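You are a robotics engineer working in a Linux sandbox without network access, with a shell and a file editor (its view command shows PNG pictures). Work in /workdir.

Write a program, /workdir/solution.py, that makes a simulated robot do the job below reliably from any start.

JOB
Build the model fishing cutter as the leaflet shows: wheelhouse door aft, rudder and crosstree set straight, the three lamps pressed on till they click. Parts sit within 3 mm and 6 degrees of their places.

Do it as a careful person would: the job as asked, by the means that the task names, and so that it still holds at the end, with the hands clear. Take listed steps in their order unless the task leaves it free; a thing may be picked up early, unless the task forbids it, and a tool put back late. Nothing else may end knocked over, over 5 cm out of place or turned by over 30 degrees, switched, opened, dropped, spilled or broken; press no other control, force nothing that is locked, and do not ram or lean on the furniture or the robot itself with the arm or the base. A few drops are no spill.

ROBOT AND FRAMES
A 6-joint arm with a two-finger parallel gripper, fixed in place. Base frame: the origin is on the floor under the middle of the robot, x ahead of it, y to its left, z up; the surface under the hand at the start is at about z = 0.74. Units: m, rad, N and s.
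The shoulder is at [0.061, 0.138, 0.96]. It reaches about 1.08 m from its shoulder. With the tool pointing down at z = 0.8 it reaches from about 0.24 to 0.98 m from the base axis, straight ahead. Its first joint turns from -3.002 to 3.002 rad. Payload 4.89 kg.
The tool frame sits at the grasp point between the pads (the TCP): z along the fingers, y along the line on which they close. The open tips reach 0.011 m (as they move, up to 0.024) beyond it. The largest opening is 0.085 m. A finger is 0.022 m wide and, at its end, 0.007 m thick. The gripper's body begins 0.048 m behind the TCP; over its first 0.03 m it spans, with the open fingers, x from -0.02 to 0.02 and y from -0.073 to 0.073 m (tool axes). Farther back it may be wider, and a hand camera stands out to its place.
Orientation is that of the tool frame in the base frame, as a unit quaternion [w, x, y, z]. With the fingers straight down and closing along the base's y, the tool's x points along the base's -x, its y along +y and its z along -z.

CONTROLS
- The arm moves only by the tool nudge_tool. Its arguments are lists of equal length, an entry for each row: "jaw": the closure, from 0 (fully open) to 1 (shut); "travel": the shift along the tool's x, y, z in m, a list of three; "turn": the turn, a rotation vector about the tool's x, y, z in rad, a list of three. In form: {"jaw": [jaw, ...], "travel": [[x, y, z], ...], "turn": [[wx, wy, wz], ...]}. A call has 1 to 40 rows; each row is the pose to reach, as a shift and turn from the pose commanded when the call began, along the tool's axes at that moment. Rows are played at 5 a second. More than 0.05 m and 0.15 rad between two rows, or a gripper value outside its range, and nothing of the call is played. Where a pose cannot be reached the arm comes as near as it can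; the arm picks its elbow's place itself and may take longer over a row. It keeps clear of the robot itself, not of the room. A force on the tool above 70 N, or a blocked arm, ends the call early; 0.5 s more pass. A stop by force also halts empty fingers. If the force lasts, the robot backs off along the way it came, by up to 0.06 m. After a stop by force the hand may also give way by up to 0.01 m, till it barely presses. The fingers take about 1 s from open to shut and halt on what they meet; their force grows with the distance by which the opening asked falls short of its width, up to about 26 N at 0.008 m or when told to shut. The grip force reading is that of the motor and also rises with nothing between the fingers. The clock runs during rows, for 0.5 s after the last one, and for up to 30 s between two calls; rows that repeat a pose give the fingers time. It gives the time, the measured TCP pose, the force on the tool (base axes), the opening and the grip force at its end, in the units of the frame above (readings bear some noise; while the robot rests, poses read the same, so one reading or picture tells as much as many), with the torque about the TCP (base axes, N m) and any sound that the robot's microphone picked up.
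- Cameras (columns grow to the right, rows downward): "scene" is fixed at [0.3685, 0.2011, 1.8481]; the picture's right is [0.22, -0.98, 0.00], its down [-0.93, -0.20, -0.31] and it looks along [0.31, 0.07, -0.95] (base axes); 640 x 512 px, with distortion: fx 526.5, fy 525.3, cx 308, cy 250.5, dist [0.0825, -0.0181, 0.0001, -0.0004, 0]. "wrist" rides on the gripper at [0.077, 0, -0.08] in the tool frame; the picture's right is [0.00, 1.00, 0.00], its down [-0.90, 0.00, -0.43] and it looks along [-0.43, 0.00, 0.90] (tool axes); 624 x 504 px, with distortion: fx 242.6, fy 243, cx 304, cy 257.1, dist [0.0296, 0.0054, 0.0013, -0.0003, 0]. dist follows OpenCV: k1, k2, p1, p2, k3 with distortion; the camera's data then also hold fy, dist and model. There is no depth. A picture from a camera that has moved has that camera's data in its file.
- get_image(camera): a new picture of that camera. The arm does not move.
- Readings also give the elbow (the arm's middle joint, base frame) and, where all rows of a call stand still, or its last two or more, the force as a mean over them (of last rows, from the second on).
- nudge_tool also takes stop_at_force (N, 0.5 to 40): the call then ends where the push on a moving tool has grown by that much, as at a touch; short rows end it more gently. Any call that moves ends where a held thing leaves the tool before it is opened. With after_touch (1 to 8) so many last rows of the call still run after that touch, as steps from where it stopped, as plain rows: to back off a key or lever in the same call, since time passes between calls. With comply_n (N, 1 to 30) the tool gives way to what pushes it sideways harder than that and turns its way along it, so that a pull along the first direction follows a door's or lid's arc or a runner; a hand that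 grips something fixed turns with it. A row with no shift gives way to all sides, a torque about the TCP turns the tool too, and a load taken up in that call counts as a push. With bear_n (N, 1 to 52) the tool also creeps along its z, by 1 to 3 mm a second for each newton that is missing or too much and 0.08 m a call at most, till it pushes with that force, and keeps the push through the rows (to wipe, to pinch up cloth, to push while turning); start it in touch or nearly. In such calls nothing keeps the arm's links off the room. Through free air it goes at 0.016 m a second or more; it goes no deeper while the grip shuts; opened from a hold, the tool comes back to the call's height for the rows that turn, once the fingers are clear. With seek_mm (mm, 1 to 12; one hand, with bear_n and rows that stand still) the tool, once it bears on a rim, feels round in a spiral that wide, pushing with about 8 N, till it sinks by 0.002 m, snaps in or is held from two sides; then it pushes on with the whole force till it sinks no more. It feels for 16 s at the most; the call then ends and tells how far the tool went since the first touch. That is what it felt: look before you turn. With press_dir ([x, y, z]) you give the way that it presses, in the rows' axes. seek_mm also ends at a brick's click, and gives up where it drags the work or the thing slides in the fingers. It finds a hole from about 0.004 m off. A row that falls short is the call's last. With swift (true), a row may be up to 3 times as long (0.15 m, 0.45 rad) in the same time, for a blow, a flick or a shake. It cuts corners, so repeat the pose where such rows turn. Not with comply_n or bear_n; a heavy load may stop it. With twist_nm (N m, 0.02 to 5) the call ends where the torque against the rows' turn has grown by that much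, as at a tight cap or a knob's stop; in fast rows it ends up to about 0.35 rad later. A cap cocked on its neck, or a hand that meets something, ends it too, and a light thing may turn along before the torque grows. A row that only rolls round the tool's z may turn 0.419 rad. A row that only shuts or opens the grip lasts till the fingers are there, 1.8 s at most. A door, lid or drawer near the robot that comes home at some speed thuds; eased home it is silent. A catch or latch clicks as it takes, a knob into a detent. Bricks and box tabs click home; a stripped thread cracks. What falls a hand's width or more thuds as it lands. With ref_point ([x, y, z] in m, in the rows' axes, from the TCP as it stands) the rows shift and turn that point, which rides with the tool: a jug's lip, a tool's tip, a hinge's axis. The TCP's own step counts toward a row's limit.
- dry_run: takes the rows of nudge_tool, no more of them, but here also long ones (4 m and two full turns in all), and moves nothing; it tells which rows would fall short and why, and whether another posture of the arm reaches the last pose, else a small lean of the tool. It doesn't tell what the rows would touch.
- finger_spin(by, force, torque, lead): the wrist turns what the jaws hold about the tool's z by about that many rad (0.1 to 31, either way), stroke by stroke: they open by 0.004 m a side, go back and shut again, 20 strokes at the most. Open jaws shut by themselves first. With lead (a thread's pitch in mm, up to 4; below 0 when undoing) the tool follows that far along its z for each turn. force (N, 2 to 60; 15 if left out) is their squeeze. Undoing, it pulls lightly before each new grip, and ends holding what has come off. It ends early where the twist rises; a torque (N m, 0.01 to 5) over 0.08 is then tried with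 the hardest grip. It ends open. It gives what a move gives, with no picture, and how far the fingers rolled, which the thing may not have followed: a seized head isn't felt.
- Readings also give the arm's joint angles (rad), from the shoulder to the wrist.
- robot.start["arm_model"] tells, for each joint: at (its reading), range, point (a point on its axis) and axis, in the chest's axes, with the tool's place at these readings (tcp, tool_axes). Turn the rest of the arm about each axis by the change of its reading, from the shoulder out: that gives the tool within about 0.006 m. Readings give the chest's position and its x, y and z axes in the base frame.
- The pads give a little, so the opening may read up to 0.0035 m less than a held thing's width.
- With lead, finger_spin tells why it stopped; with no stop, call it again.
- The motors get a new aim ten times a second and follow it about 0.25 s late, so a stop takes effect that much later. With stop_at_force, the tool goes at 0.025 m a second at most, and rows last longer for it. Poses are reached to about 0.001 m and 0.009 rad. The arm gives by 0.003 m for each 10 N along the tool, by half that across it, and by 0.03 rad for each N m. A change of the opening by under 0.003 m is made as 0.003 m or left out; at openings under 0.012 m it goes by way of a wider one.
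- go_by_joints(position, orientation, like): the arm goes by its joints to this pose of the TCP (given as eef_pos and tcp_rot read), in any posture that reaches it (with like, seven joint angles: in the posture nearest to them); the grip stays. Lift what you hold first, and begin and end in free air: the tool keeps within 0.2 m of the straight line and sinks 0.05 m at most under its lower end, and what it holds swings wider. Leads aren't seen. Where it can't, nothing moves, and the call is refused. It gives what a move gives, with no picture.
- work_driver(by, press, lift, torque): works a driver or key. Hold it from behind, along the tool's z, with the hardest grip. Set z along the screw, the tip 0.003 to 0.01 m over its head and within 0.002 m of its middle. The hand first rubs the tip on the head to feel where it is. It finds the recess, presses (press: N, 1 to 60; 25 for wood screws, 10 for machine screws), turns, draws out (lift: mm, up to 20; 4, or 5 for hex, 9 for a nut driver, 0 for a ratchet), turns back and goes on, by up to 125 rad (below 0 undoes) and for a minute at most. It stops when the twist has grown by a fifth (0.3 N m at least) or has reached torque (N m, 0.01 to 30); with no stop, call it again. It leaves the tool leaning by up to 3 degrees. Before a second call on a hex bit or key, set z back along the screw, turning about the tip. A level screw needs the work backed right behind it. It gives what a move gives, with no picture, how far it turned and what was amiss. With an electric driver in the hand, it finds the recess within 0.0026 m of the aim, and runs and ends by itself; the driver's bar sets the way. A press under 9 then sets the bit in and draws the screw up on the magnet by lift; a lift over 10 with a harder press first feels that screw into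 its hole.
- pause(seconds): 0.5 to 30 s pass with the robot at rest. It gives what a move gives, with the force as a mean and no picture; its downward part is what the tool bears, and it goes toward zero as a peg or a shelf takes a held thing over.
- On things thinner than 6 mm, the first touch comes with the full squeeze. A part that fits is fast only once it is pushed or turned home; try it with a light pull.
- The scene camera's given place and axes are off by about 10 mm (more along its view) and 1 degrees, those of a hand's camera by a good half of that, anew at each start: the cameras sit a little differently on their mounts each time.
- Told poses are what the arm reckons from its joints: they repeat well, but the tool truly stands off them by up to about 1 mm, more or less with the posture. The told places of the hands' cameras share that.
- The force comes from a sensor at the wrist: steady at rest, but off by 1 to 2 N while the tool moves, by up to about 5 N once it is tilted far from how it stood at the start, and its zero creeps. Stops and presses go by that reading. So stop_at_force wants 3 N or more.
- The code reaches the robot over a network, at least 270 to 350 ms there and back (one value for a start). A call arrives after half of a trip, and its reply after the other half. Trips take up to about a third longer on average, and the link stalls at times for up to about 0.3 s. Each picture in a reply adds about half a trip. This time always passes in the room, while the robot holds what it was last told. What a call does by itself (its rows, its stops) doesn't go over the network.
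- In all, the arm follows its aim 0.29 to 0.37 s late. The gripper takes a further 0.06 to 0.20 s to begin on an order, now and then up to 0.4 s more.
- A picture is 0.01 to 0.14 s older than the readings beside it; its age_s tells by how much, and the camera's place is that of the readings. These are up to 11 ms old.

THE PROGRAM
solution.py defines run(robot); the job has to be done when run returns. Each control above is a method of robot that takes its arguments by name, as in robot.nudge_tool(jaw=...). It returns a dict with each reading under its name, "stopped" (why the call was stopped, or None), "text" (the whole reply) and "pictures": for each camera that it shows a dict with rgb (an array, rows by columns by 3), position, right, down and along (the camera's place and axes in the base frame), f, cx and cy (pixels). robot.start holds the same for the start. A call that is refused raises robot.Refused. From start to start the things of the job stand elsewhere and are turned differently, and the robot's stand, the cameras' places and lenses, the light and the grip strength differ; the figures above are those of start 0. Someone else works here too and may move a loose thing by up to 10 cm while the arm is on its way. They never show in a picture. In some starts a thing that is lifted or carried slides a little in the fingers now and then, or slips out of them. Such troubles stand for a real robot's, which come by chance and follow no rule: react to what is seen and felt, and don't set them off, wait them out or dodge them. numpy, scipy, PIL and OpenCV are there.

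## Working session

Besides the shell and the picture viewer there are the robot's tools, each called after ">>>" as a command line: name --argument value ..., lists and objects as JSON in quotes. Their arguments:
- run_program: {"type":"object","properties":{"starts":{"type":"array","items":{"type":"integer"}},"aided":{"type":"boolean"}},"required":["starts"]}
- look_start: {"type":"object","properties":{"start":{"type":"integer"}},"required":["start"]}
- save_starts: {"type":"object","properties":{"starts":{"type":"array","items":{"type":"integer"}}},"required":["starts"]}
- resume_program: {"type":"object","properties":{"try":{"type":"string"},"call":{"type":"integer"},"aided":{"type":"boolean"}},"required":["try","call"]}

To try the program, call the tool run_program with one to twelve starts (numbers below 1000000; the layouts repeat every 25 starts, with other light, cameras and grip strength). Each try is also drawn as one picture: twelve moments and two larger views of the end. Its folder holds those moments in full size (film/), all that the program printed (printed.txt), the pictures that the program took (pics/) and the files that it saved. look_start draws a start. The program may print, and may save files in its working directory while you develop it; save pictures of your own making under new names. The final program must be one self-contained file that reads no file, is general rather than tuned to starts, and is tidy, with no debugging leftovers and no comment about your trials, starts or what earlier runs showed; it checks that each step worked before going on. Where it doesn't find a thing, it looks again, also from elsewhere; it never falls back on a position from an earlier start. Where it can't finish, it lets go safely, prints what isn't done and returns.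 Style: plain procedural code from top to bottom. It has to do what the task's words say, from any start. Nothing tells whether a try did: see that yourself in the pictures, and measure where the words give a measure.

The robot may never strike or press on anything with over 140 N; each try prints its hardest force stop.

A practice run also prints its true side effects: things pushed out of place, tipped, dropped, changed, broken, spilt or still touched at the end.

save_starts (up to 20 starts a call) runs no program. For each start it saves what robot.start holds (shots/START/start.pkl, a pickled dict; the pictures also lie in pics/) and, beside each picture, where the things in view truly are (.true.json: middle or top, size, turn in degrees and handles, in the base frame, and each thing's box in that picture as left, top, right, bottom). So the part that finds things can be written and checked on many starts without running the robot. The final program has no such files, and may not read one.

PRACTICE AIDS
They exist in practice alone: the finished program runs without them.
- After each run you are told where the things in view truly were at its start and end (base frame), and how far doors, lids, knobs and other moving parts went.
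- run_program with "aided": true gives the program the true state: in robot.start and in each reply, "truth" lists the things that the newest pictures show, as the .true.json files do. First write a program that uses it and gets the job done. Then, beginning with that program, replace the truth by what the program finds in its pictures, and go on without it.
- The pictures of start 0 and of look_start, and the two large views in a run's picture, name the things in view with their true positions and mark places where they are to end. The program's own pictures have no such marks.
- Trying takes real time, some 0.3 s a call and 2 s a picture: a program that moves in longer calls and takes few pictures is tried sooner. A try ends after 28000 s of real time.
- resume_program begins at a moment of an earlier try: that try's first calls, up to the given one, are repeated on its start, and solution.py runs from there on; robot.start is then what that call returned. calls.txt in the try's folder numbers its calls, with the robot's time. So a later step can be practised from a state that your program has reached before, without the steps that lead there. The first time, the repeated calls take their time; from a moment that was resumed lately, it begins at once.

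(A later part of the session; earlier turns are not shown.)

```bash
cd /workdir/dev; ls; wc -l p*_*.py; cat p0_head.py p1_models.py
```

```text
ba.py
dv.py
e1.py
e2.py
f_hull.py
f_parts.py
f_rack.py
geo.py
h.py
hull.pkl
lv.py
mk.py
p0_head.py
p1_models.py
p2_see.py
p3_arm.py
p4_plan.py
p5_find.py
p6_survey.py
p7_build.py
p9_dev.py
pf2.py
pfit.py
t1.py
t10.py
t11.py
t12.py
t13.py
t14.py
t15.py
t16.py
t17.py
t18.py
t19.py
t2.py
t20.py
t21.py
t22.py
t23.py
t3.py
t4.py
t5.py
t6.py
t7.py
t8.py
t9.py
x1.py
x2.py
x3.py
x4.py
xlib.py
  144 p0_head.py
  123 p1_models.py
  210 p2_see.py
  222 p3_arm.py
  142 p4_plan.py
  207 p5_find.py
  108 p6_survey.py
  357 p7_build.py
   58 p9_dev.py
 1571 total
"""Builds the model fishing cutter. Lengths are in mm, angles in rad, poses are 4 x 4 matrices."""
import functools
import itertools

import cv2
import numpy as np
from scipy.interpolate import CubicSpline
from scipy.spatial import ConvexHull, KDTree
from scipy.spatial.transform import Rotation

# ---------------------------------------------------------------- poses


def pose(shift=(0, 0, 0), turn=(0, 0, 0)):
    T = np.eye(4)
    T[:3, :3] = cv2.Rodrigues(np.array(turn, float))[0]
    T[:3, 3] = shift
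    return T


def inverse(T):
    return np.linalg.inv(T)


def carry(T, points):
    return np.asarray(points, float) @ T[:3, :3].T + T[:3, 3]


def turn_of(T):
    return Rotation.from_matrix(T[:3, :3]).as_rotvec()


def heading(T):
    return np.arctan2(T[1, 0], T[0, 0])


def wrap(angle):
    return (angle + np.pi) % (2 * np.pi) - np.pi


def length(v):
    return np.linalg.norm(v, axis=-1)


def unit(v):
    return v / (length(v)[..., None] + 1e-12)


def shifted(T, by):
    return pose(by) @ T


# ---------------------------------------------------------------- shapes made of convex solids

FACES = 14
VAGUE = (np.nan, np.nan, np.nan)


def edge(a, b, radius=0.0):
    """Samples along a line: point, direction, and the radius of the tube whose outline they mark."""
    a, b = np.array(a, float), np.array(b, float)
    n = int(np.clip(length(b - a) / 1.5, 1, 24))
    points = a + (b - a) * (np.arange(n)[:, None] + 0.5) / n
    return np.c_[points, np.tile(unit(b - a), (n, 1)), np.full(n, radius)]


def circle(x, y, z, r, radius=0.0):
    a = np.linspace(0, 2 * np.pi, int(np.clip(5 * r, 16, 40)), endpoint=False)
    return np.c_[x + r * np.cos(a), y + r * np.sin(a), z + 0 * a, -np.sin(a), np.cos(a), 0 * a, radius + 0 * a]


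def solid(corners, colour, edges=None):
    corners = np.array(corners, float)
    hull = ConvexHull(corners)
    planes = hull.equations[np.unique(hull.equations.round(3), axis=0, return_index=True)[1]]
    if colour is VAGUE:
        edges = []
    if edges is None:
        on = np.abs(corners @ planes[:, :3].T + planes[:, 3]) < 1e-3
        pairs = itertools.combinations(range(len(corners)), 2)
        edges = [edge(corners[i], corners[j]) for i, j in pairs if np.sum(on[i] & on[j]) > 1]
    planes = np.vstack([planes, np.tile([0, 0, 0, -1e3], (FACES - len(planes), 1))])
    return dict(corners=corners, planes=planes, colour=colour, edges=np.vstack([np.zeros((0, 7))] + edges),
                triangles=corners[hull.simplices])


def block(x0, x1, y0, y1, z0, z1, colour):
    return solid(list(itertools.product((x0, x1), (y0, y1), (z0, z1))), colour)


def slab(x, half_x, half_y, z0, z1, colour):
    return block(x - half_x, x + half_x, -half_y, half_y, z0, z1, colour)


def plate(outline, half_y, colour):
    return solid([(x, y, z) for x, z in outline for y in (-half_y, half_y)], colour)


def rod(x, y, r, z0, z1, colour):
    a = np.arange(12) * np.pi / 6
    corners = [(x + r * np.cos(t), y + r * np.sin(t), z) for t in a for z in (z0, z1)]
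    edges = [circle(x, y, z1, r)]
    if z1 - z0 > 1:
        edges += [circle(x, y, z0, r), edge((x, y, z0), (x, y, z1), r), edge((x, y, z0), (x, y, z1), -r)]
    return solid(corners, colour, edges)


def cone(r, z0, z1, colour):
    return solid([(r * np.cos(t), r * np.sin(t), z0) for t in np.arange(12) * np.pi / 6] + [(0, 0, z1)], colour, [])


def bore(x, y, r, z, colour=(30, 25, 20)):
    return rod(x, y, r, z - 0.1, z + 0.05, colour)


def tray(x, half_x, half_y, wall, z0, z1, colour):
    return [block(x - half_x, x - half_x + wall, -half_y, half_y, z0, z1, colour),
            block(x + half_x - wall, x + half_x, -half_y, half_y, z0, z1, colour),
            block(x - half_x, x + half_x, -half_y, wall - half_y, z0, z1, colour),
            block(x - half_x, x + half_x, half_y - wall, half_y, z0, z1, colour)]


def shape(solids):
    low = np.array([s["corners"].min(0) for s in solids])
    high = np.array([s["corners"].max(0) for s in solids])
    return dict(solids=solids, planes=np.array([s["planes"] for s in solids]),
                corners=np.vstack([s["corners"] for s in solids]), edges=np.vstack([s["edges"] for s in solids]),
                colours=np.array([s["colour"] for s in solids], float),
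                middles=(low + high) / 2, radii=length(high - low) / 2,
                middle=(low.min(0) + high.max(0)) / 2, radius=length(high.max(0) - low.min(0)) / 2)


def skin(body):
    """Points all over a shape's surface."""
    if "skin" not in body:
        spacing, points = np.clip(body["radius"] / 30, 3, 12), [body["corners"]]
        for a, b, c in np.vstack([s["triangles"] for s in body["solids"]]):
            n = int(max(length(a - b), length(b - c), length(c - a)) / spacing) + 1
            i, j = np.triu_indices(n + 1)
            points.append((np.outer(i, a) + np.outer(j - i, b) + np.outer(n - j, c)) / n)
        points = np.vstack(points)
        body["skin"] = points[np.unique((points / spacing).round(), axis=0, return_index=True)[1]]
    return body["skin"]


# ---------------------------------------------------------------- the kit: x forward, y to port, z up from a part's foot

CLOTH = (108, 138, 112)
WHITE, WOOD, TEAK, DECK = (300, 300, 300), (265, 210, 150), (235, 180, 95), (215, 171, 116)
BRASS, RED, ORANGE, GLASS = (235, 195, 70), (275, 105, 85), (250, 168, 85), (195, 220, 228)
BLACK, GREY, IRON, SKY = (12, 10, 8), (80, 74, 62), (85, 88, 88), (182, 245, 285)
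RAIL = [(-182.7, 0, 91.2), (-176, 21.6, 90.5), (-155, 41.3, 89.6), (-110, 57.3, 88.3), (-50, 62.9, 87), (10, 63.2, 87),
        (70, 59.1, 88.8), (120, 47.3, 92.2), (165, 26.4, 96.4), (194, 1.0, 100.9)]


def hull_body():
    mirrored = [(x, -y, z) for x, y, z in RAIL[:0:-1]] + RAIL
    spline = CubicSpline(np.arange(len(mirrored)), mirrored)
    t = np.linspace(0, len(mirrored) - 1, 55)
    outer = spline(t)
    inner = outer + 3.5 * unit(np.cross(spline(t, 1), (0, 0, 1)))
    solids = []
    for i in range(len(t) - 1):
        top, along = np.array([outer[i], outer[i + 1], inner[i], inner[i + 1]]), unit(spline(t[i], 1))
        marks = [edge(p - along, p + along) for p in (outer[i], inner[i])]
        solids.append(solid(np.vstack([top, top * (0.98, 0.98, 0) + (0, 0, 81)]), WHITE, marks))
    side = outer[len(t) // 2:]
    for a, b in zip(side[:-3:3], side[3::3]):
        rim = np.array([(p[0] * 0.98, s * p[1] * 0.98, 82) for p in (a, b) for s in (1, -1)])
        solids.append(solid(np.vstack([rim, rim - (0, 0, 1)]), DECK, []))
        solids.append(solid(np.vstack([rim - (0, 0, 0.5), rim * (0.95, 0.8, 0.4)]), VAGUE))
    solids += [slab(0, 132, 52, 0, 10, VAGUE), slab(0, 80, 36, 10, 40, VAGUE), block(-188, 172, -4, 4, 16, 70, VAGUE),
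               block(186, 200, -4, 4, 60, 108, VAGUE), block(-186, -177, -4, 4, 60, 94, VAGUE)]
    return solids + tray(5.5, 24.1, 27.1, 4.3, 82, 93.8, WHITE) + tray(55.5, 14, 24, 3, 82, 88.7, (204, 157, 100)) + [
        slab(5.5, 19.8, 22.8, 82, 82.5, (53, 43, 34)),
        rod(95.5, 0, 10.6, 82, 103.8, WHITE), bore(95.5, 0, 6, 103.8, GREY),
        slab(-154.5, 8.1, 8.1, 82, 103.8, WHITE), slab(-154.5, 4.25, 4.25, 103.7, 103.85, GREY),
        rod(139.5, 0, 4, 82, 96.5, WOOD), rod(-193.3, 0, 6.6, 48.5, 76, BRASS), bore(-193.3, 0, 3.2, 76),
        rod(-101.5, 16, 3, 82, 161.5, WOOD), rod(-101.5, -16, 3, 82, 161.5, WOOD)]


def deck_seams():
    ends = [(-172, 180), (-172, 172), (-168, 160), (-160, 145), (-148, 125), (-128, 100)]
    return [block(*ends[abs(k)], 8.87 * k - 1.15, 8.87 * k + 1.15, 81.9, 82.03, (134, 101, 64)) for k in range(-5, 6)]


def lamp(colour):
    return shape([rod(0, 0, 7, 0.1, 10.4, BRASS), rod(0, 0, 7.3, 10.4, 21.2, colour), cone(7.3, 21.2, 23.7, colour),
                  bore(0, 0, 3.4, 0.1, (75, 35, 5))])


def lifebuoy():
    solids = []
    for i in range(12):
        ends = [pose(turn=(0, 0, (i + k) * np.pi / 6)) for k in (-0.5, 0.5)]
        section = [(11.9 + 5.4 * np.cos(a), 0, 5 + 5 * np.sin(a)) for a in np.arange(8) * np.pi / 4]
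        a, b = (carry(T, (12, 0, 5)) for T in ends)
        marks = [edge(a, b, 5.7), edge(a, b, -5.7), edge(*(carry(ends[0], (r, 0, 9.7)) for r in (9.5, 13.5)))]
        solids.append(solid(np.vstack([carry(T, section) for T in ends]), WHITE if i % 3 == 0 else RED, marks))
    return shape(solids)


def dowel_holes(x, z, colour):
    return [bore(x, y, 3.5, z, colour) for y in (-16, 16)]


def leaflet():
    return shape([plate([(1, 2.5), (3.5, 3.2), (-45, 87.3), (-48, 86.3)], 210, (315, 308, 302)),
                  plate([(-45, 87.3), (-48, 86.3), (-148, 265), (-153, 262)], 210, VAGUE),
                  plate([(-4, 0), (-154, 255), (-186, 0)], 208, VAGUE)])


SHAPES = {
    "camera": shape([slab(0, 5, 5, -5, 5, VAGUE)]),
    "plain hull": shape(hull_body()), "hull": shape(hull_body() + deck_seams()),
    "rack": shape([block(-69.6, 34.6, -194.7, 24, 0, 12, (195, 145, 85)), rod(0, 0, 10.5, 12, 33.6, (180, 135, 65)),
                   block(-8, 8, -65, -49, 12, 33.6, (180, 135, 65)), rod(0, -112.7, 5.5, 12, 26, (180, 135, 65)),
                   rod(0, -169.7, 6.5, 12, 71, (180, 135, 65))]),
    "leaflet": leaflet(),
    "casing": shape([slab(0, 50, 28, 0, 20, WHITE), rod(32, 0, 4, 20, 38.6, WOOD)] + dowel_holes(-20, 20, GREY)),
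    "wheelhouse": shape([slab(0, 23.8, 24.7, 0, 40.2, (190, 140, 95)), block(-24.2, -23, -9.2, 9.2, 2.5, 37, WHITE)]
                        + [block(x - 6.2, x + 6.2, -25.1, 25.1, 21.3, 35.8, GLASS) for x in (0, 15)]
                        + [block(23, 24.2, y - 6.2, y + 6.2, 21.3, 35.8, GLASS) for y in (-15.5, 0, 15.5)]
                        + dowel_holes(0, 40.2, (45, 15, 0))),
    "roof": shape([slab(0, 28, 29, 0, 8.5, (175, 180, 192))] + dowel_holes(0, 8.5, BLACK) + dowel_holes(0, 0, BLACK)),
    "funnel": shape([rod(0, 0, 9.85, 0, 28.4, IRON), rod(0, 0, 9.85, 28.4, 38.8, (235, 208, 85)),
                     rod(0, 0, 9.85, 38.8, 48, IRON), bore(0, 0, 4.35, 48, BLACK)]),
    "hatch": shape([slab(0, 19.3, 22.3, 0, 7.5, VAGUE), slab(0, 25, 28, 7.5, 15.5, (83, 136, 97)), rod(0, 0, 5.5, 15.5, 30.3, WOOD)]),
    "box": shape([slab(0, 10.5, 20.5, 0, 4.3, (190, 115, 45)), slab(0, 14, 24, 4.3, 16, ORANGE), slab(0, 7, 18, 16, 17, VAGUE)]
                 + tray(0, 14, 24, 3.1, 16, 23, ORANGE)),
    "capstan": shape([rod(0, 0, 11.7, 0.2, 16, IRON), rod(0, 0, 11.9, 16, 25, (130, 137, 143)), bore(0, 0, 4.2, 25, BLACK)]),
    "crosstree": shape([slab(0, 7.1, 34, 0, 8.7, WHITE), bore(0, 0, 3.8, 8.7, GREY), bore(0, 0, 3.8, 0, GREY)]),
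    "lifebuoy": lifebuoy(),
    "red lamp": lamp((262, 88, 70)), "green lamp": lamp((65, 210, 108)), "yellow lamp": lamp((292, 264, 118)),
    "main mast": shape([rod(0, 0, 5.6, 0, 105.4, TEAK), rod(0, 0, 3.5, 105.4, 139.4, (330, 330, 330))]),
    "mizzen mast": shape([slab(0, 4, 4, 0, 22, TEAK), rod(0, 0, 5.8, 22, 119.3, TEAK), rod(0, 0, 2.9, 119.3, 135.5, TEAK),
                          plate([(-5, 48.2), (-66.6, 54.3), (-5, 114.2)], 0.8, (245, 145, 98)),
                          plate([(-5, 44.8), (-69.4, 50.6), (-69.4, 54.6), (-5, 48.8)], 2, WOOD)]),
    "flag": shape([rod(0, 0, 7, 0, 30.7, WOOD), block(-42.5, -6.5, -1, 1, 4, 31, RED),
                   block(-42.7, -6.5, -1.2, 1.2, 15, 20.1, WHITE), block(-22.2, -17.6, -1.25, 1.25, 3.7, 31.3, WHITE)]),
    "rudder": shape([block(-26.3, 4.5, -5.8, 5.8, 0, 19.3, SKY), rod(0, 0, 2.8, -22, 0, VAGUE),
                     plate([(-9.6, 0), (-26.3, 0), (-45.8, -26), (-45.8, -54.3), (-9.6, -54.3)], 3, (140, 80, 55))]),
}


def turns(n, height=None):
    """The poses that look alike: n turns about z and, with a height, the same upside down."""
    alike = [pose(turn=(0, 0, 2 * np.pi * k / n)) for k in range(n)]
    return alike + ([T @ pose((0, 0, height), (np.pi, 0, 0)) for T in alike] if height else [])


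ALIKE = {kind: turns(1) for kind in SHAPES}
ALIKE.update({kind: turns(24) for kind in ("funnel", "capstan", "main mast", "red lamp", "green lamp", "yellow lamp")})
ALIKE.update(roof=turns(2, 8.5), hatch=turns(2), box=turns(2), crosstree=turns(2, 8.7), lifebuoy=turns(24, 10))
RACKED = {"main mast": pose((0, 0, 12)), "mizzen mast": pose((0, -57, 12), (0, -0.025, 0)),
          "flag": pose((0, -112.8, 26), (0, -0.044, 0)), "rudder": pose((0, -169.7, 71), (0, -0.045, 0))}

# The leaflet's order: part, what carries it, its place on that, and how far it slides onto its pin or into its socket.
STEPS = [("casing", "hull", (-81.5, 0, 82), 80), ("rudder", "hull", (-193.3, 0, 76), 24),
         ("wheelhouse", "hull", (-101.5, 0, 102), 60), ("funnel", "casing", (32, 0, 20), 20),
         ("roof", "hull", (-101.5, 0, 142.2), 20),
         ("green lamp", "hull", (-101.5, -16, 151.8), 10), ("red lamp", "hull", (-101.5, 16, 151.8), 10),
         ("hatch", "hull", (5.5, 0, 86.3), 7.5), ("box", "hull", (55.5, 0, 84.4), 4.3), ("capstan", "hull", (139.5, 0, 82), 16),
         ("upper box", "box", (0, 0, 18.7), 4.3), ("lifebuoy", "hatch", (0, 0, 16.5), 14.5),
         ("mizzen mast", "hull", (-154.5, 0, 82), 22), ("main mast", "hull", (95.5, 0, 82), 22),
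         ("flag", "mizzen mast", (0, 0, 119.3), 18), ("crosstree", "main mast", (0, 0, 105), 35),
         ("yellow lamp", "main mast", (0, 0, 129.3), 10.5)]
```

```bash
cd /workdir/dev; cat p7_build.py
```

```text
# ---------------------------------------------------------------- taking and fitting one part

IN_HAND, ON_SEAT = np.array([1.0, 0.3, 0.6, 0.01, 0.02, 0.01]), np.array([1.5, 1.5, 1, 0.025, 0.025, 0.06])
HULL_PLAY, NEAR = (1.5, 1.5, 0.5, 0, 0, 0.006), (5, 3, 2, 1.5)
SWIVELS = ("rudder", "flag", "crosstree")


def step_of(item):
    name = next(name for name, other in state["kit"].items() if other is item)
    _, carrier, at, depth = next(step for step in STEPS if step[0] == name)
    return state["kit"][carrier], at, depth


def seat_of(item):
    """Where the part belongs, in the axes of what carries it."""
    carrier, at, _ = step_of(item)
    twist = heading(state["kit"]["hull"]["pose"]) - heading(where(carrier))
    return pose(at, (0, 0, twist * is_round(carrier)))


def places_for(item):
    """Poses off the table at which a part may be: on its way onto its seat, or in the rack."""
    carrier, _, depth = step_of(item)
    places = [shifted(where(carrier) @ seat_of(item), UP * rise) for rise in (0, depth)]
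    return places + [where(state["kit"]["rack"]) @ T for kind, T in RACKED.items() if kind == item["kind"]]


def off_seat(item):
    """How far the part is from its seat: sideways, upward, in tilt and in heading."""
    misses = [inverse(where(step_of(item)[0]) @ seat_of(item)) @ where(item) @ S for S in ALIKE[item["kind"]]]
    miss = min(misses, key=lambda T: length(turn_of(T)))
    return length(miss[:2, 3]), miss[2, 3], np.arccos(min(miss[2, 2], 1)), abs(heading(miss)) * (not is_round(item))


def sits_right(item, slack=0.0):
    sideways, height, tilt, twist = off_seat(item)
    straight_enough = tilt < 0.11 and twist < (0.055 if item["kind"] in SWIVELS else 0.09)
    return straight_enough and sideways < 2.8 + slack and -4 - slack < height < 2.5 + slack


def attach(item, carrier):
    item.update(pose=inverse(where(carrier)) @ where(item) if carrier else where(item), on=carrier)


def lose(item, why):
    item.update(pose=where(item), on=None, lost=True, fell=True)
    raise Mishap(why)


def base_of(item):
    return item if item["on"] is None else base_of(item["on"])


def check_base(view, base):
    """Trues the hull's or the rack's pose on a near view. Returns whether it is still there."""
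    last = base["pose"]
    share = fit([view], [base], [(base, HULL_PLAY)], (7,) + NEAR)[0]
    if share < 0.6:
        base["pose"] = last
        share = refit([view], base, FLAT * (6, 6, 0, 0, 0, 0.04), 8)
    log("  base", base["kind"], round(share, 2), six(inverse(last) @ base["pose"]))  # DEV
    if share < 0.5:
        base.update(pose=last, lost=True)
    return not base["lost"]


def confirm(view, item):
    """Trues a part's pose on a near view, and gives it up for lost if it doesn't show there."""
    if item["on"] and not check_base(view, base_of(item)):
        raise Mishap(f"the {base_of(item)['kind']} has moved")
    last = item["pose"]
    resting = item["on"] is None and carry(last, item["shape"]["corners"])[:, 2].min() < state["table"] + 3
    spread = np.array([3, 3, 0.3, 0, 0, 0.1]) if resting else ON_SEAT
    share = refit([view], item, spread, 1, (8,) * bool(resting) + NEAR)
    if share < FOUND:
        first, item["pose"] = (share, item["pose"]), last
        share, item["pose"] = max(first, (refit([view], item, 2 * spread, 10) - 0.08, item["pose"]), key=lambda b: b[0])
    log("  confirm", item["kind"], round(share, 2), six(inverse(last) @ item["pose"])); draw(view, [item], "confirm")  # DEV
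    if share < SEEN:
        item["pose"] = last
        lose(item, f"the {item['kind']} is not where it was")


def take(item, plan):
    """Looks at the part from near by and grips it."""
    width, expected = min(plan["width"] + plan["opening"], FULL_WIDTH), where(item) @ plan["hand"]
    if not go(backed(expected, STAND_OFF), width):
        lose(item, f"the way to the {item['kind']} is blocked")
    confirm(look(), item)
    grasp = where(item) @ plan["hand"]
    if length(grasp[:3, 3] - expected[:3, 3]) > 6 or length(turn_of(inverse(expected) @ grasp)) > 0.2:
        raise Mishap(f"the {item['kind']} has shifted")
    play(straight(state["hand"], backed(grasp, 35), 5) + straight(backed(grasp, 35), grasp, 4) + [grasp], stop_at_force=6)
    if length(grasp[:3, 3] - state["hand"][:3, 3]) < 3:
        set_width(0)
        if abs(state["width"] - plan["width"] + 0.3) < 3:
            off = carry(inverse(state["hand"]), grasp[:3, 3])
            item.update(pose=shifted(inverse(plan["hand"]), off * (1, 0, 1)), on="hand")
            state.update(held=item, grip=state["width"], hold=item["pose"])
            return
        set_width(width)
    slide(backed(grasp, STAND_OFF), 8)
    lose(item, f"the fingers missed the {item['kind']}")


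def lift(item, carrier):
    """Draws the part off what carried it, or up from the table."""
    rise = 35 if carrier is None or carrier["kind"] == "rack" else step_of(item)[2] + 15
    way = UP if carrier is None else where(item)[:3, 2] * np.sign(where(item)[2, 2])
    slide(drawn_in(shifted(state["hand"], way * rise)), 8 if carrier is None else 4)


def sight(item, carrier):
    """Sees where the seat is and whether the part has slid in the fingers. Returns whether the carrier is still there."""
    view, best = look(), (-1, None)
    if not check_base(view, base_of(carrier)):
        return False
    if carrier["on"]:
        share = refit([view], carrier, ON_SEAT * (1 if "mast" in carrier["kind"] else 0.4), 1, NEAR)
        log("  carrier", carrier["kind"], round(share, 2), six(carrier["pose"]))  # DEV
    for slid in (0, 2.5, 5, 7.5, 10, -2.5):
        if best[0] < 0.65:
            item["pose"] = shifted(state["hold"], -slid * unit(view["hand"][2, :3] * (1, 0, 1)))
            best = max(best, (refit([view], item, IN_HAND, 1, (4, 3, 2, 1.5)) - 0.13 * bool(slid), item["pose"]), key=lambda b: b[0])
    item["pose"] = best[1]
    log("  hover", item["kind"], round(best[0], 2), (carry(item["pose"], item["shape"]["middle"]) - carry(state["hold"], item["shape"]["middle"])).round(1), six(item["pose"] @ inverse(state["hold"]))[3:]); draw(view, [item, carrier], "hover")  # DEV
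    return True


def above(item, goal):
    """How far the held part's lower end is from its place at the goal, along the base axes."""
    foot = np.array([0, 0, 0 if goal[2, 2] > 0 else item["shape"]["corners"][:, 2].max()])
    return carry(where(item), foot) - carry(goal, foot)


def lower(item, goal, depth):
    """Lowers the held part till it touches, slowly at the seat's mouth and bottom. Returns its height over the seat."""
    off = above(item, goal)
    levels = [off[2]]
    while levels[-1] > -10:
        levels.append(levels[-1] - (1 if levels[-1] < 7 or abs(levels[-1] - depth) < 6 else 3.5))
    sideways = off * (1, 1, 0) * (off[2] > depth + 1)
    play([shifted(state["hand"], UP * (level - off[2]) - sideways) for level in levels], stop_at_force=4)
    log("  lowered", above(item, goal))  # DEV
    return above(item, goal)[2]


def push_home(item, goal, depth):
    """Lowers the part into its seat, feeling for the way in if it lands on the rim. Returns whether it went in."""
    enough, state["sounds"] = min(0.48 * depth, 5), ""
    height = lower(item, goal, depth)
    for reach in (2, 4):
        if height > enough:
            play([state["hand"]] * 2, bear_n=8, seek_mm=reach, press_dir=(-state["hand"][2, :3]).tolist())
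            log("  sought", above(item, goal))  # DEV
            height = above(item, goal)[2]
            if enough < height < depth - 1.5:
                height = lower(item, goal, depth)
    if not -7 < height < max(enough, 0.48 * depth):
        return False
    for force in (11, 16, 22, 28) if "lamp" in item["kind"] else ():
        if "snap" not in state["sounds"]:
            way = state["hand"][:3, :3] @ (state["hand"][2, :3] * (0.5, 0.5, 1))
            slide(shifted(state["hand"], -way / way[2] * (force / 2 + 3)), 1, stop_at_force=force)
            log("  pushed", force, above(item, goal), state["sounds"])  # DEV
    item["clicked"] = "snap" in state["sounds"]
    if item["kind"] == "flag" and depth:
        # Drawn aft against its pin, the flag has no room left to droop.
        slide(shifted(state["hand"], -5 * goal[:3, 0]), 0.5, stop_at_force=3)
        log("  drawn", above(item, goal))  # DEV
    return True


def let_go(item, carrier, goal):
    """Opens the fingers, backs off and sees how the part has come to rest."""
    state["held"] = None
    item.update(pose=goal, on=None)
    attach(item, carrier)
    set_width(state["grip"] + OPEN_TO_LEAVE)
    slide(backed(state["hand"], STAND_OFF), 10)
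    confirm(look(), item)


def put(item, carrier, seat, depth):
    """Brings the held part to a pose on the carrier, or on the table, and leaves it there. Returns whether it did."""

    def goal():
        return where(carrier) @ seat if carrier else seat

    def hand_for(rise):
        return shifted(goal(), UP * rise) @ inverse(item["pose"])

    for _ in range(3 if carrier else 1):
        if carrier and is_lost(carrier):
            search([carrier])
        if not reachable(hand_for(depth + 10)) or clearance(hand_for(0), hand_with(state["width"]), obstacles()) < -1:
            return False
        if length(hand_for(depth + 10)[:3, 3] - state["hand"][:3, 3]) > 25 and not go(drawn_in(hand_for(depth + 35))):
            back_off()
            return False
        slide(hand_for(depth + 10), 4, stop_at_force=5)
        if carrier and not sight(item, carrier):
            continue
        slide(hand_for(depth + 5), 3, stop_at_force=5)
        if push_home(item, goal(), depth) if carrier else lower(item, goal(), 0) < 12:
            let_go(item, carrier, goal())
            return True
        slide(shifted(state["hand"], UP * max(depth + 10 - above(item, goal())[2], 5)), 4)
    return False


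def back_off():
    slide(drawn_in(shifted(state["hand"], UP * 30)), 10)


def set_aside(item):
    """Puts the held part down: back in the rack, or on a free spot of the table."""
    hand, item["doubt"] = inverse(item["pose"]), item["doubt"] + 1
    if item["kind"] in RACKED and put(item, state["kit"]["rack"], RACKED[item["kind"]], 22):
        return
    spots, points = free_spots(item, 3), obstacles()
    for rest in sorted(rests(item["kind"]), key=lambda T: -T[2, 2]):
        places = upright_holds(np.vstack([T @ np.array(ALIKE[item["kind"]]) for T in on_table(spots, rest)]), hand)
        place = best_end(places, hand, state["grip"], OPEN_TO_LEAVE, 20, points)[1]
        if place is not None and put(item, None, place, 0):
            return
    spot = hand_at(np.r_[spots[0], state["table"]], -UP, 0)
    go(shifted(spot, UP * (40 - over_table(spot, hand_with(state["width"], item, item["pose"])))))
    slide(shifted(state["hand"], -UP * 50), 2, stop_at_force=4)
    item.update(pose=where(item), on=None, lost=True, fell=True)
    state["held"] = None
    set_width(state["grip"] + 30)
    slide(backed(state["hand"], 70), 12)


def press(item):
    """Presses a lamp down with the shut fingertips."""
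    top, points = carry(where(item), (0, 0, 23.7)), obstacles(item)
    out = unit((top - state["shoulder"]) * (1, 1, 0))
    for tilt, roll in itertools.product((0, 0.2, 0.4, 0.6), (0, 0.8, -0.8, 1.6, -1.6)):
        T = backed(hand_at(top, tilt * out - UP, roll), tip_reach(0))
        if reachable(shifted(T, UP * 30)) and clearance(shifted(T, -UP * 3), hand_with(0), points) > 1.5:
            if go(shifted(T, UP * 30), 0) and not slide(shifted(T, UP * 7), 4, stop_at_force=4):
                state["sounds"] = ""
                if slide(shifted(T, -UP * 6), 1, stop_at_force=4):
                    slide(shifted(state["hand"], -UP * 22), 1, stop_at_force=35)
                log("  pressed", state["hand"][:3, 3] - T[:3, 3], state["sounds"])  # DEV
                item["clicked"] = "snap" in state["sounds"]
            slide(backed(T, STAND_OFF), 8)
            return confirm(look(), item)


def fit_part(item):
    """Brings one part to its seat, and begins anew after each mishap."""
    carrier, _, depth = step_of(item)
    nudged = pressed = 0
    for attempt in range(14):
        log("==", item["kind"], "attempt", attempt); snapshot(item)  # DEV
        try:
            search([carrier, item])
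            sideways, height, tilt, twist = off_seat(item)
            engaged = sideways < 4 and tilt < 0.2 and -4 < height < depth - 1
            log("  off seat", np.round([sideways, height, tilt, twist], 2), item["clicked"])  # DEV
            if engaged:
                attach(item, carrier)
            if engaged and "lamp" in item["kind"]:
                if item["clicked"] or pressed > 1 and height < 1.2:
                    return
                pressed += 1
                press(item)
                continue
            if engaged and sits_right(item):
                return
            plan, direct = plan_move(item, where(carrier) @ seat_of(item), depth)
            log_plan(item, plan, direct)  # DEV
            if plan is None:
                lose(item, f"there is no room to grip the {item['kind']}")
            seat, stood_on = inverse(where(carrier)) @ plan["end"], item["on"]
            take(item, plan)
            if direct and engaged and nudged < 2:
                nudged += 1
                slide(shifted(where(carrier) @ seat, UP * max(height, 1)) @ inverse(item["pose"]), 2, stop_at_force=10)
                push_home(item, where(carrier) @ seat, depth)
                let_go(item, carrier, where(carrier) @ seat)
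                continue
            lift(item, stood_on)
            if not (put(item, carrier, seat, depth) if direct else put(item, None, plan["end"], 0)):
                set_aside(item)
        except Mishap as mishap:
            log("!! mishap:", mishap)  # DEV
            item["doubt"] += 0.5
            back_off()
    raise GiveUp(f"the {item['kind']} would not go in its place")


# ---------------------------------------------------------------- the job


def inspect():
    """Looks at the finished boat from all sides, and returns the names of the parts that are not as they should be."""
    hull, wrong = state["kit"]["hull"], []
    views = look_round(carry(hull["pose"], (-120, 0, 130)), 230) + look_round(carry(hull["pose"], (80, 0, 130)), 230)
    fit(views, [hull], [(hull, HULL_PLAY)])
    for name, *_ in STEPS:
        item = state["kit"][name]
        last, showing = item["pose"], best_views(views, item, 4)
        share = refit(showing, item, ON_SEAT, 1, NEAR) if showing else 1
        if share < FOUND:
            first, item["pose"] = (share, item["pose"]), last
            wide = refit(showing, item, ON_SEAT * (1, 1, 1, 1, 1, 4), 10) - 0.08
            share, item["pose"] = max(first, (wide, item["pose"]), key=lambda b: b[0])
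        log(" inspect", name, len(showing), round(share, 2), np.round(off_seat(item), 2))  # DEV
        if share < 0.38:
            item.update(pose=where(item["on"]) @ last, on=None, lost=True, fell=True)
        if share < 0.38 or not sits_right(item, 1.2):
            wrong.append(name)
    return wrong


def begin(robot):
    kit = {name: thing(name, np.eye(4)) for name in ("hull", "leaflet", "rack")}
    kit.update({name: thing(name.replace("upper ", ""), np.eye(4)) for name, *_ in STEPS})
    for name, item in kit.items():
        item.update(dict(pose=RACKED[name], on=kit["rack"]) if name in RACKED else dict(lost=True))
    state.update(robot=robot, kit=kit, camera=thing("camera", CAMERA_MOUNT, "hand"), table=740.0, gain=np.ones(3, np.float32),
                 shoulder=np.array(robot.start["chest position"]) * 1000 + (60, 0, 0), offset=np.zeros(3),
                 held=None, jaw=0.0, sounds="")
    note(robot.start)


def run(robot):
    robot = counting(robot)  # DEV
    begin(robot)
    open_steps, reason = [step[0] for step in STEPS], "it is not as it should be"
    try:
        if restore(open_steps):  # DEV
            pass  # DEV
        else:  # DEV
            survey()  # DEDENT
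        for _ in range(3):
            while open_steps:
                fit_part(state["kit"][open_steps[0]])
                open_steps.pop(0)
            open_steps = inspect()
            if not open_steps:
                break
    except (GiveUp, Mishap, robot.Refused) as error:
        reason = str(error)
    try:
        if state["held"]:
            set_aside(state["held"])
        go(drawn_in(shifted(state["hand"], UP * max(0, state["table"] + 330 - state["hand"][2, 3]))))
    except (GiveUp, Mishap, robot.Refused) as error:
        print(f"Could not draw back: {error}.")
    print(f"Not done ({reason}): {', '.join(open_steps)}." if open_steps else "The cutter is built.")
    report()  # DEV
```

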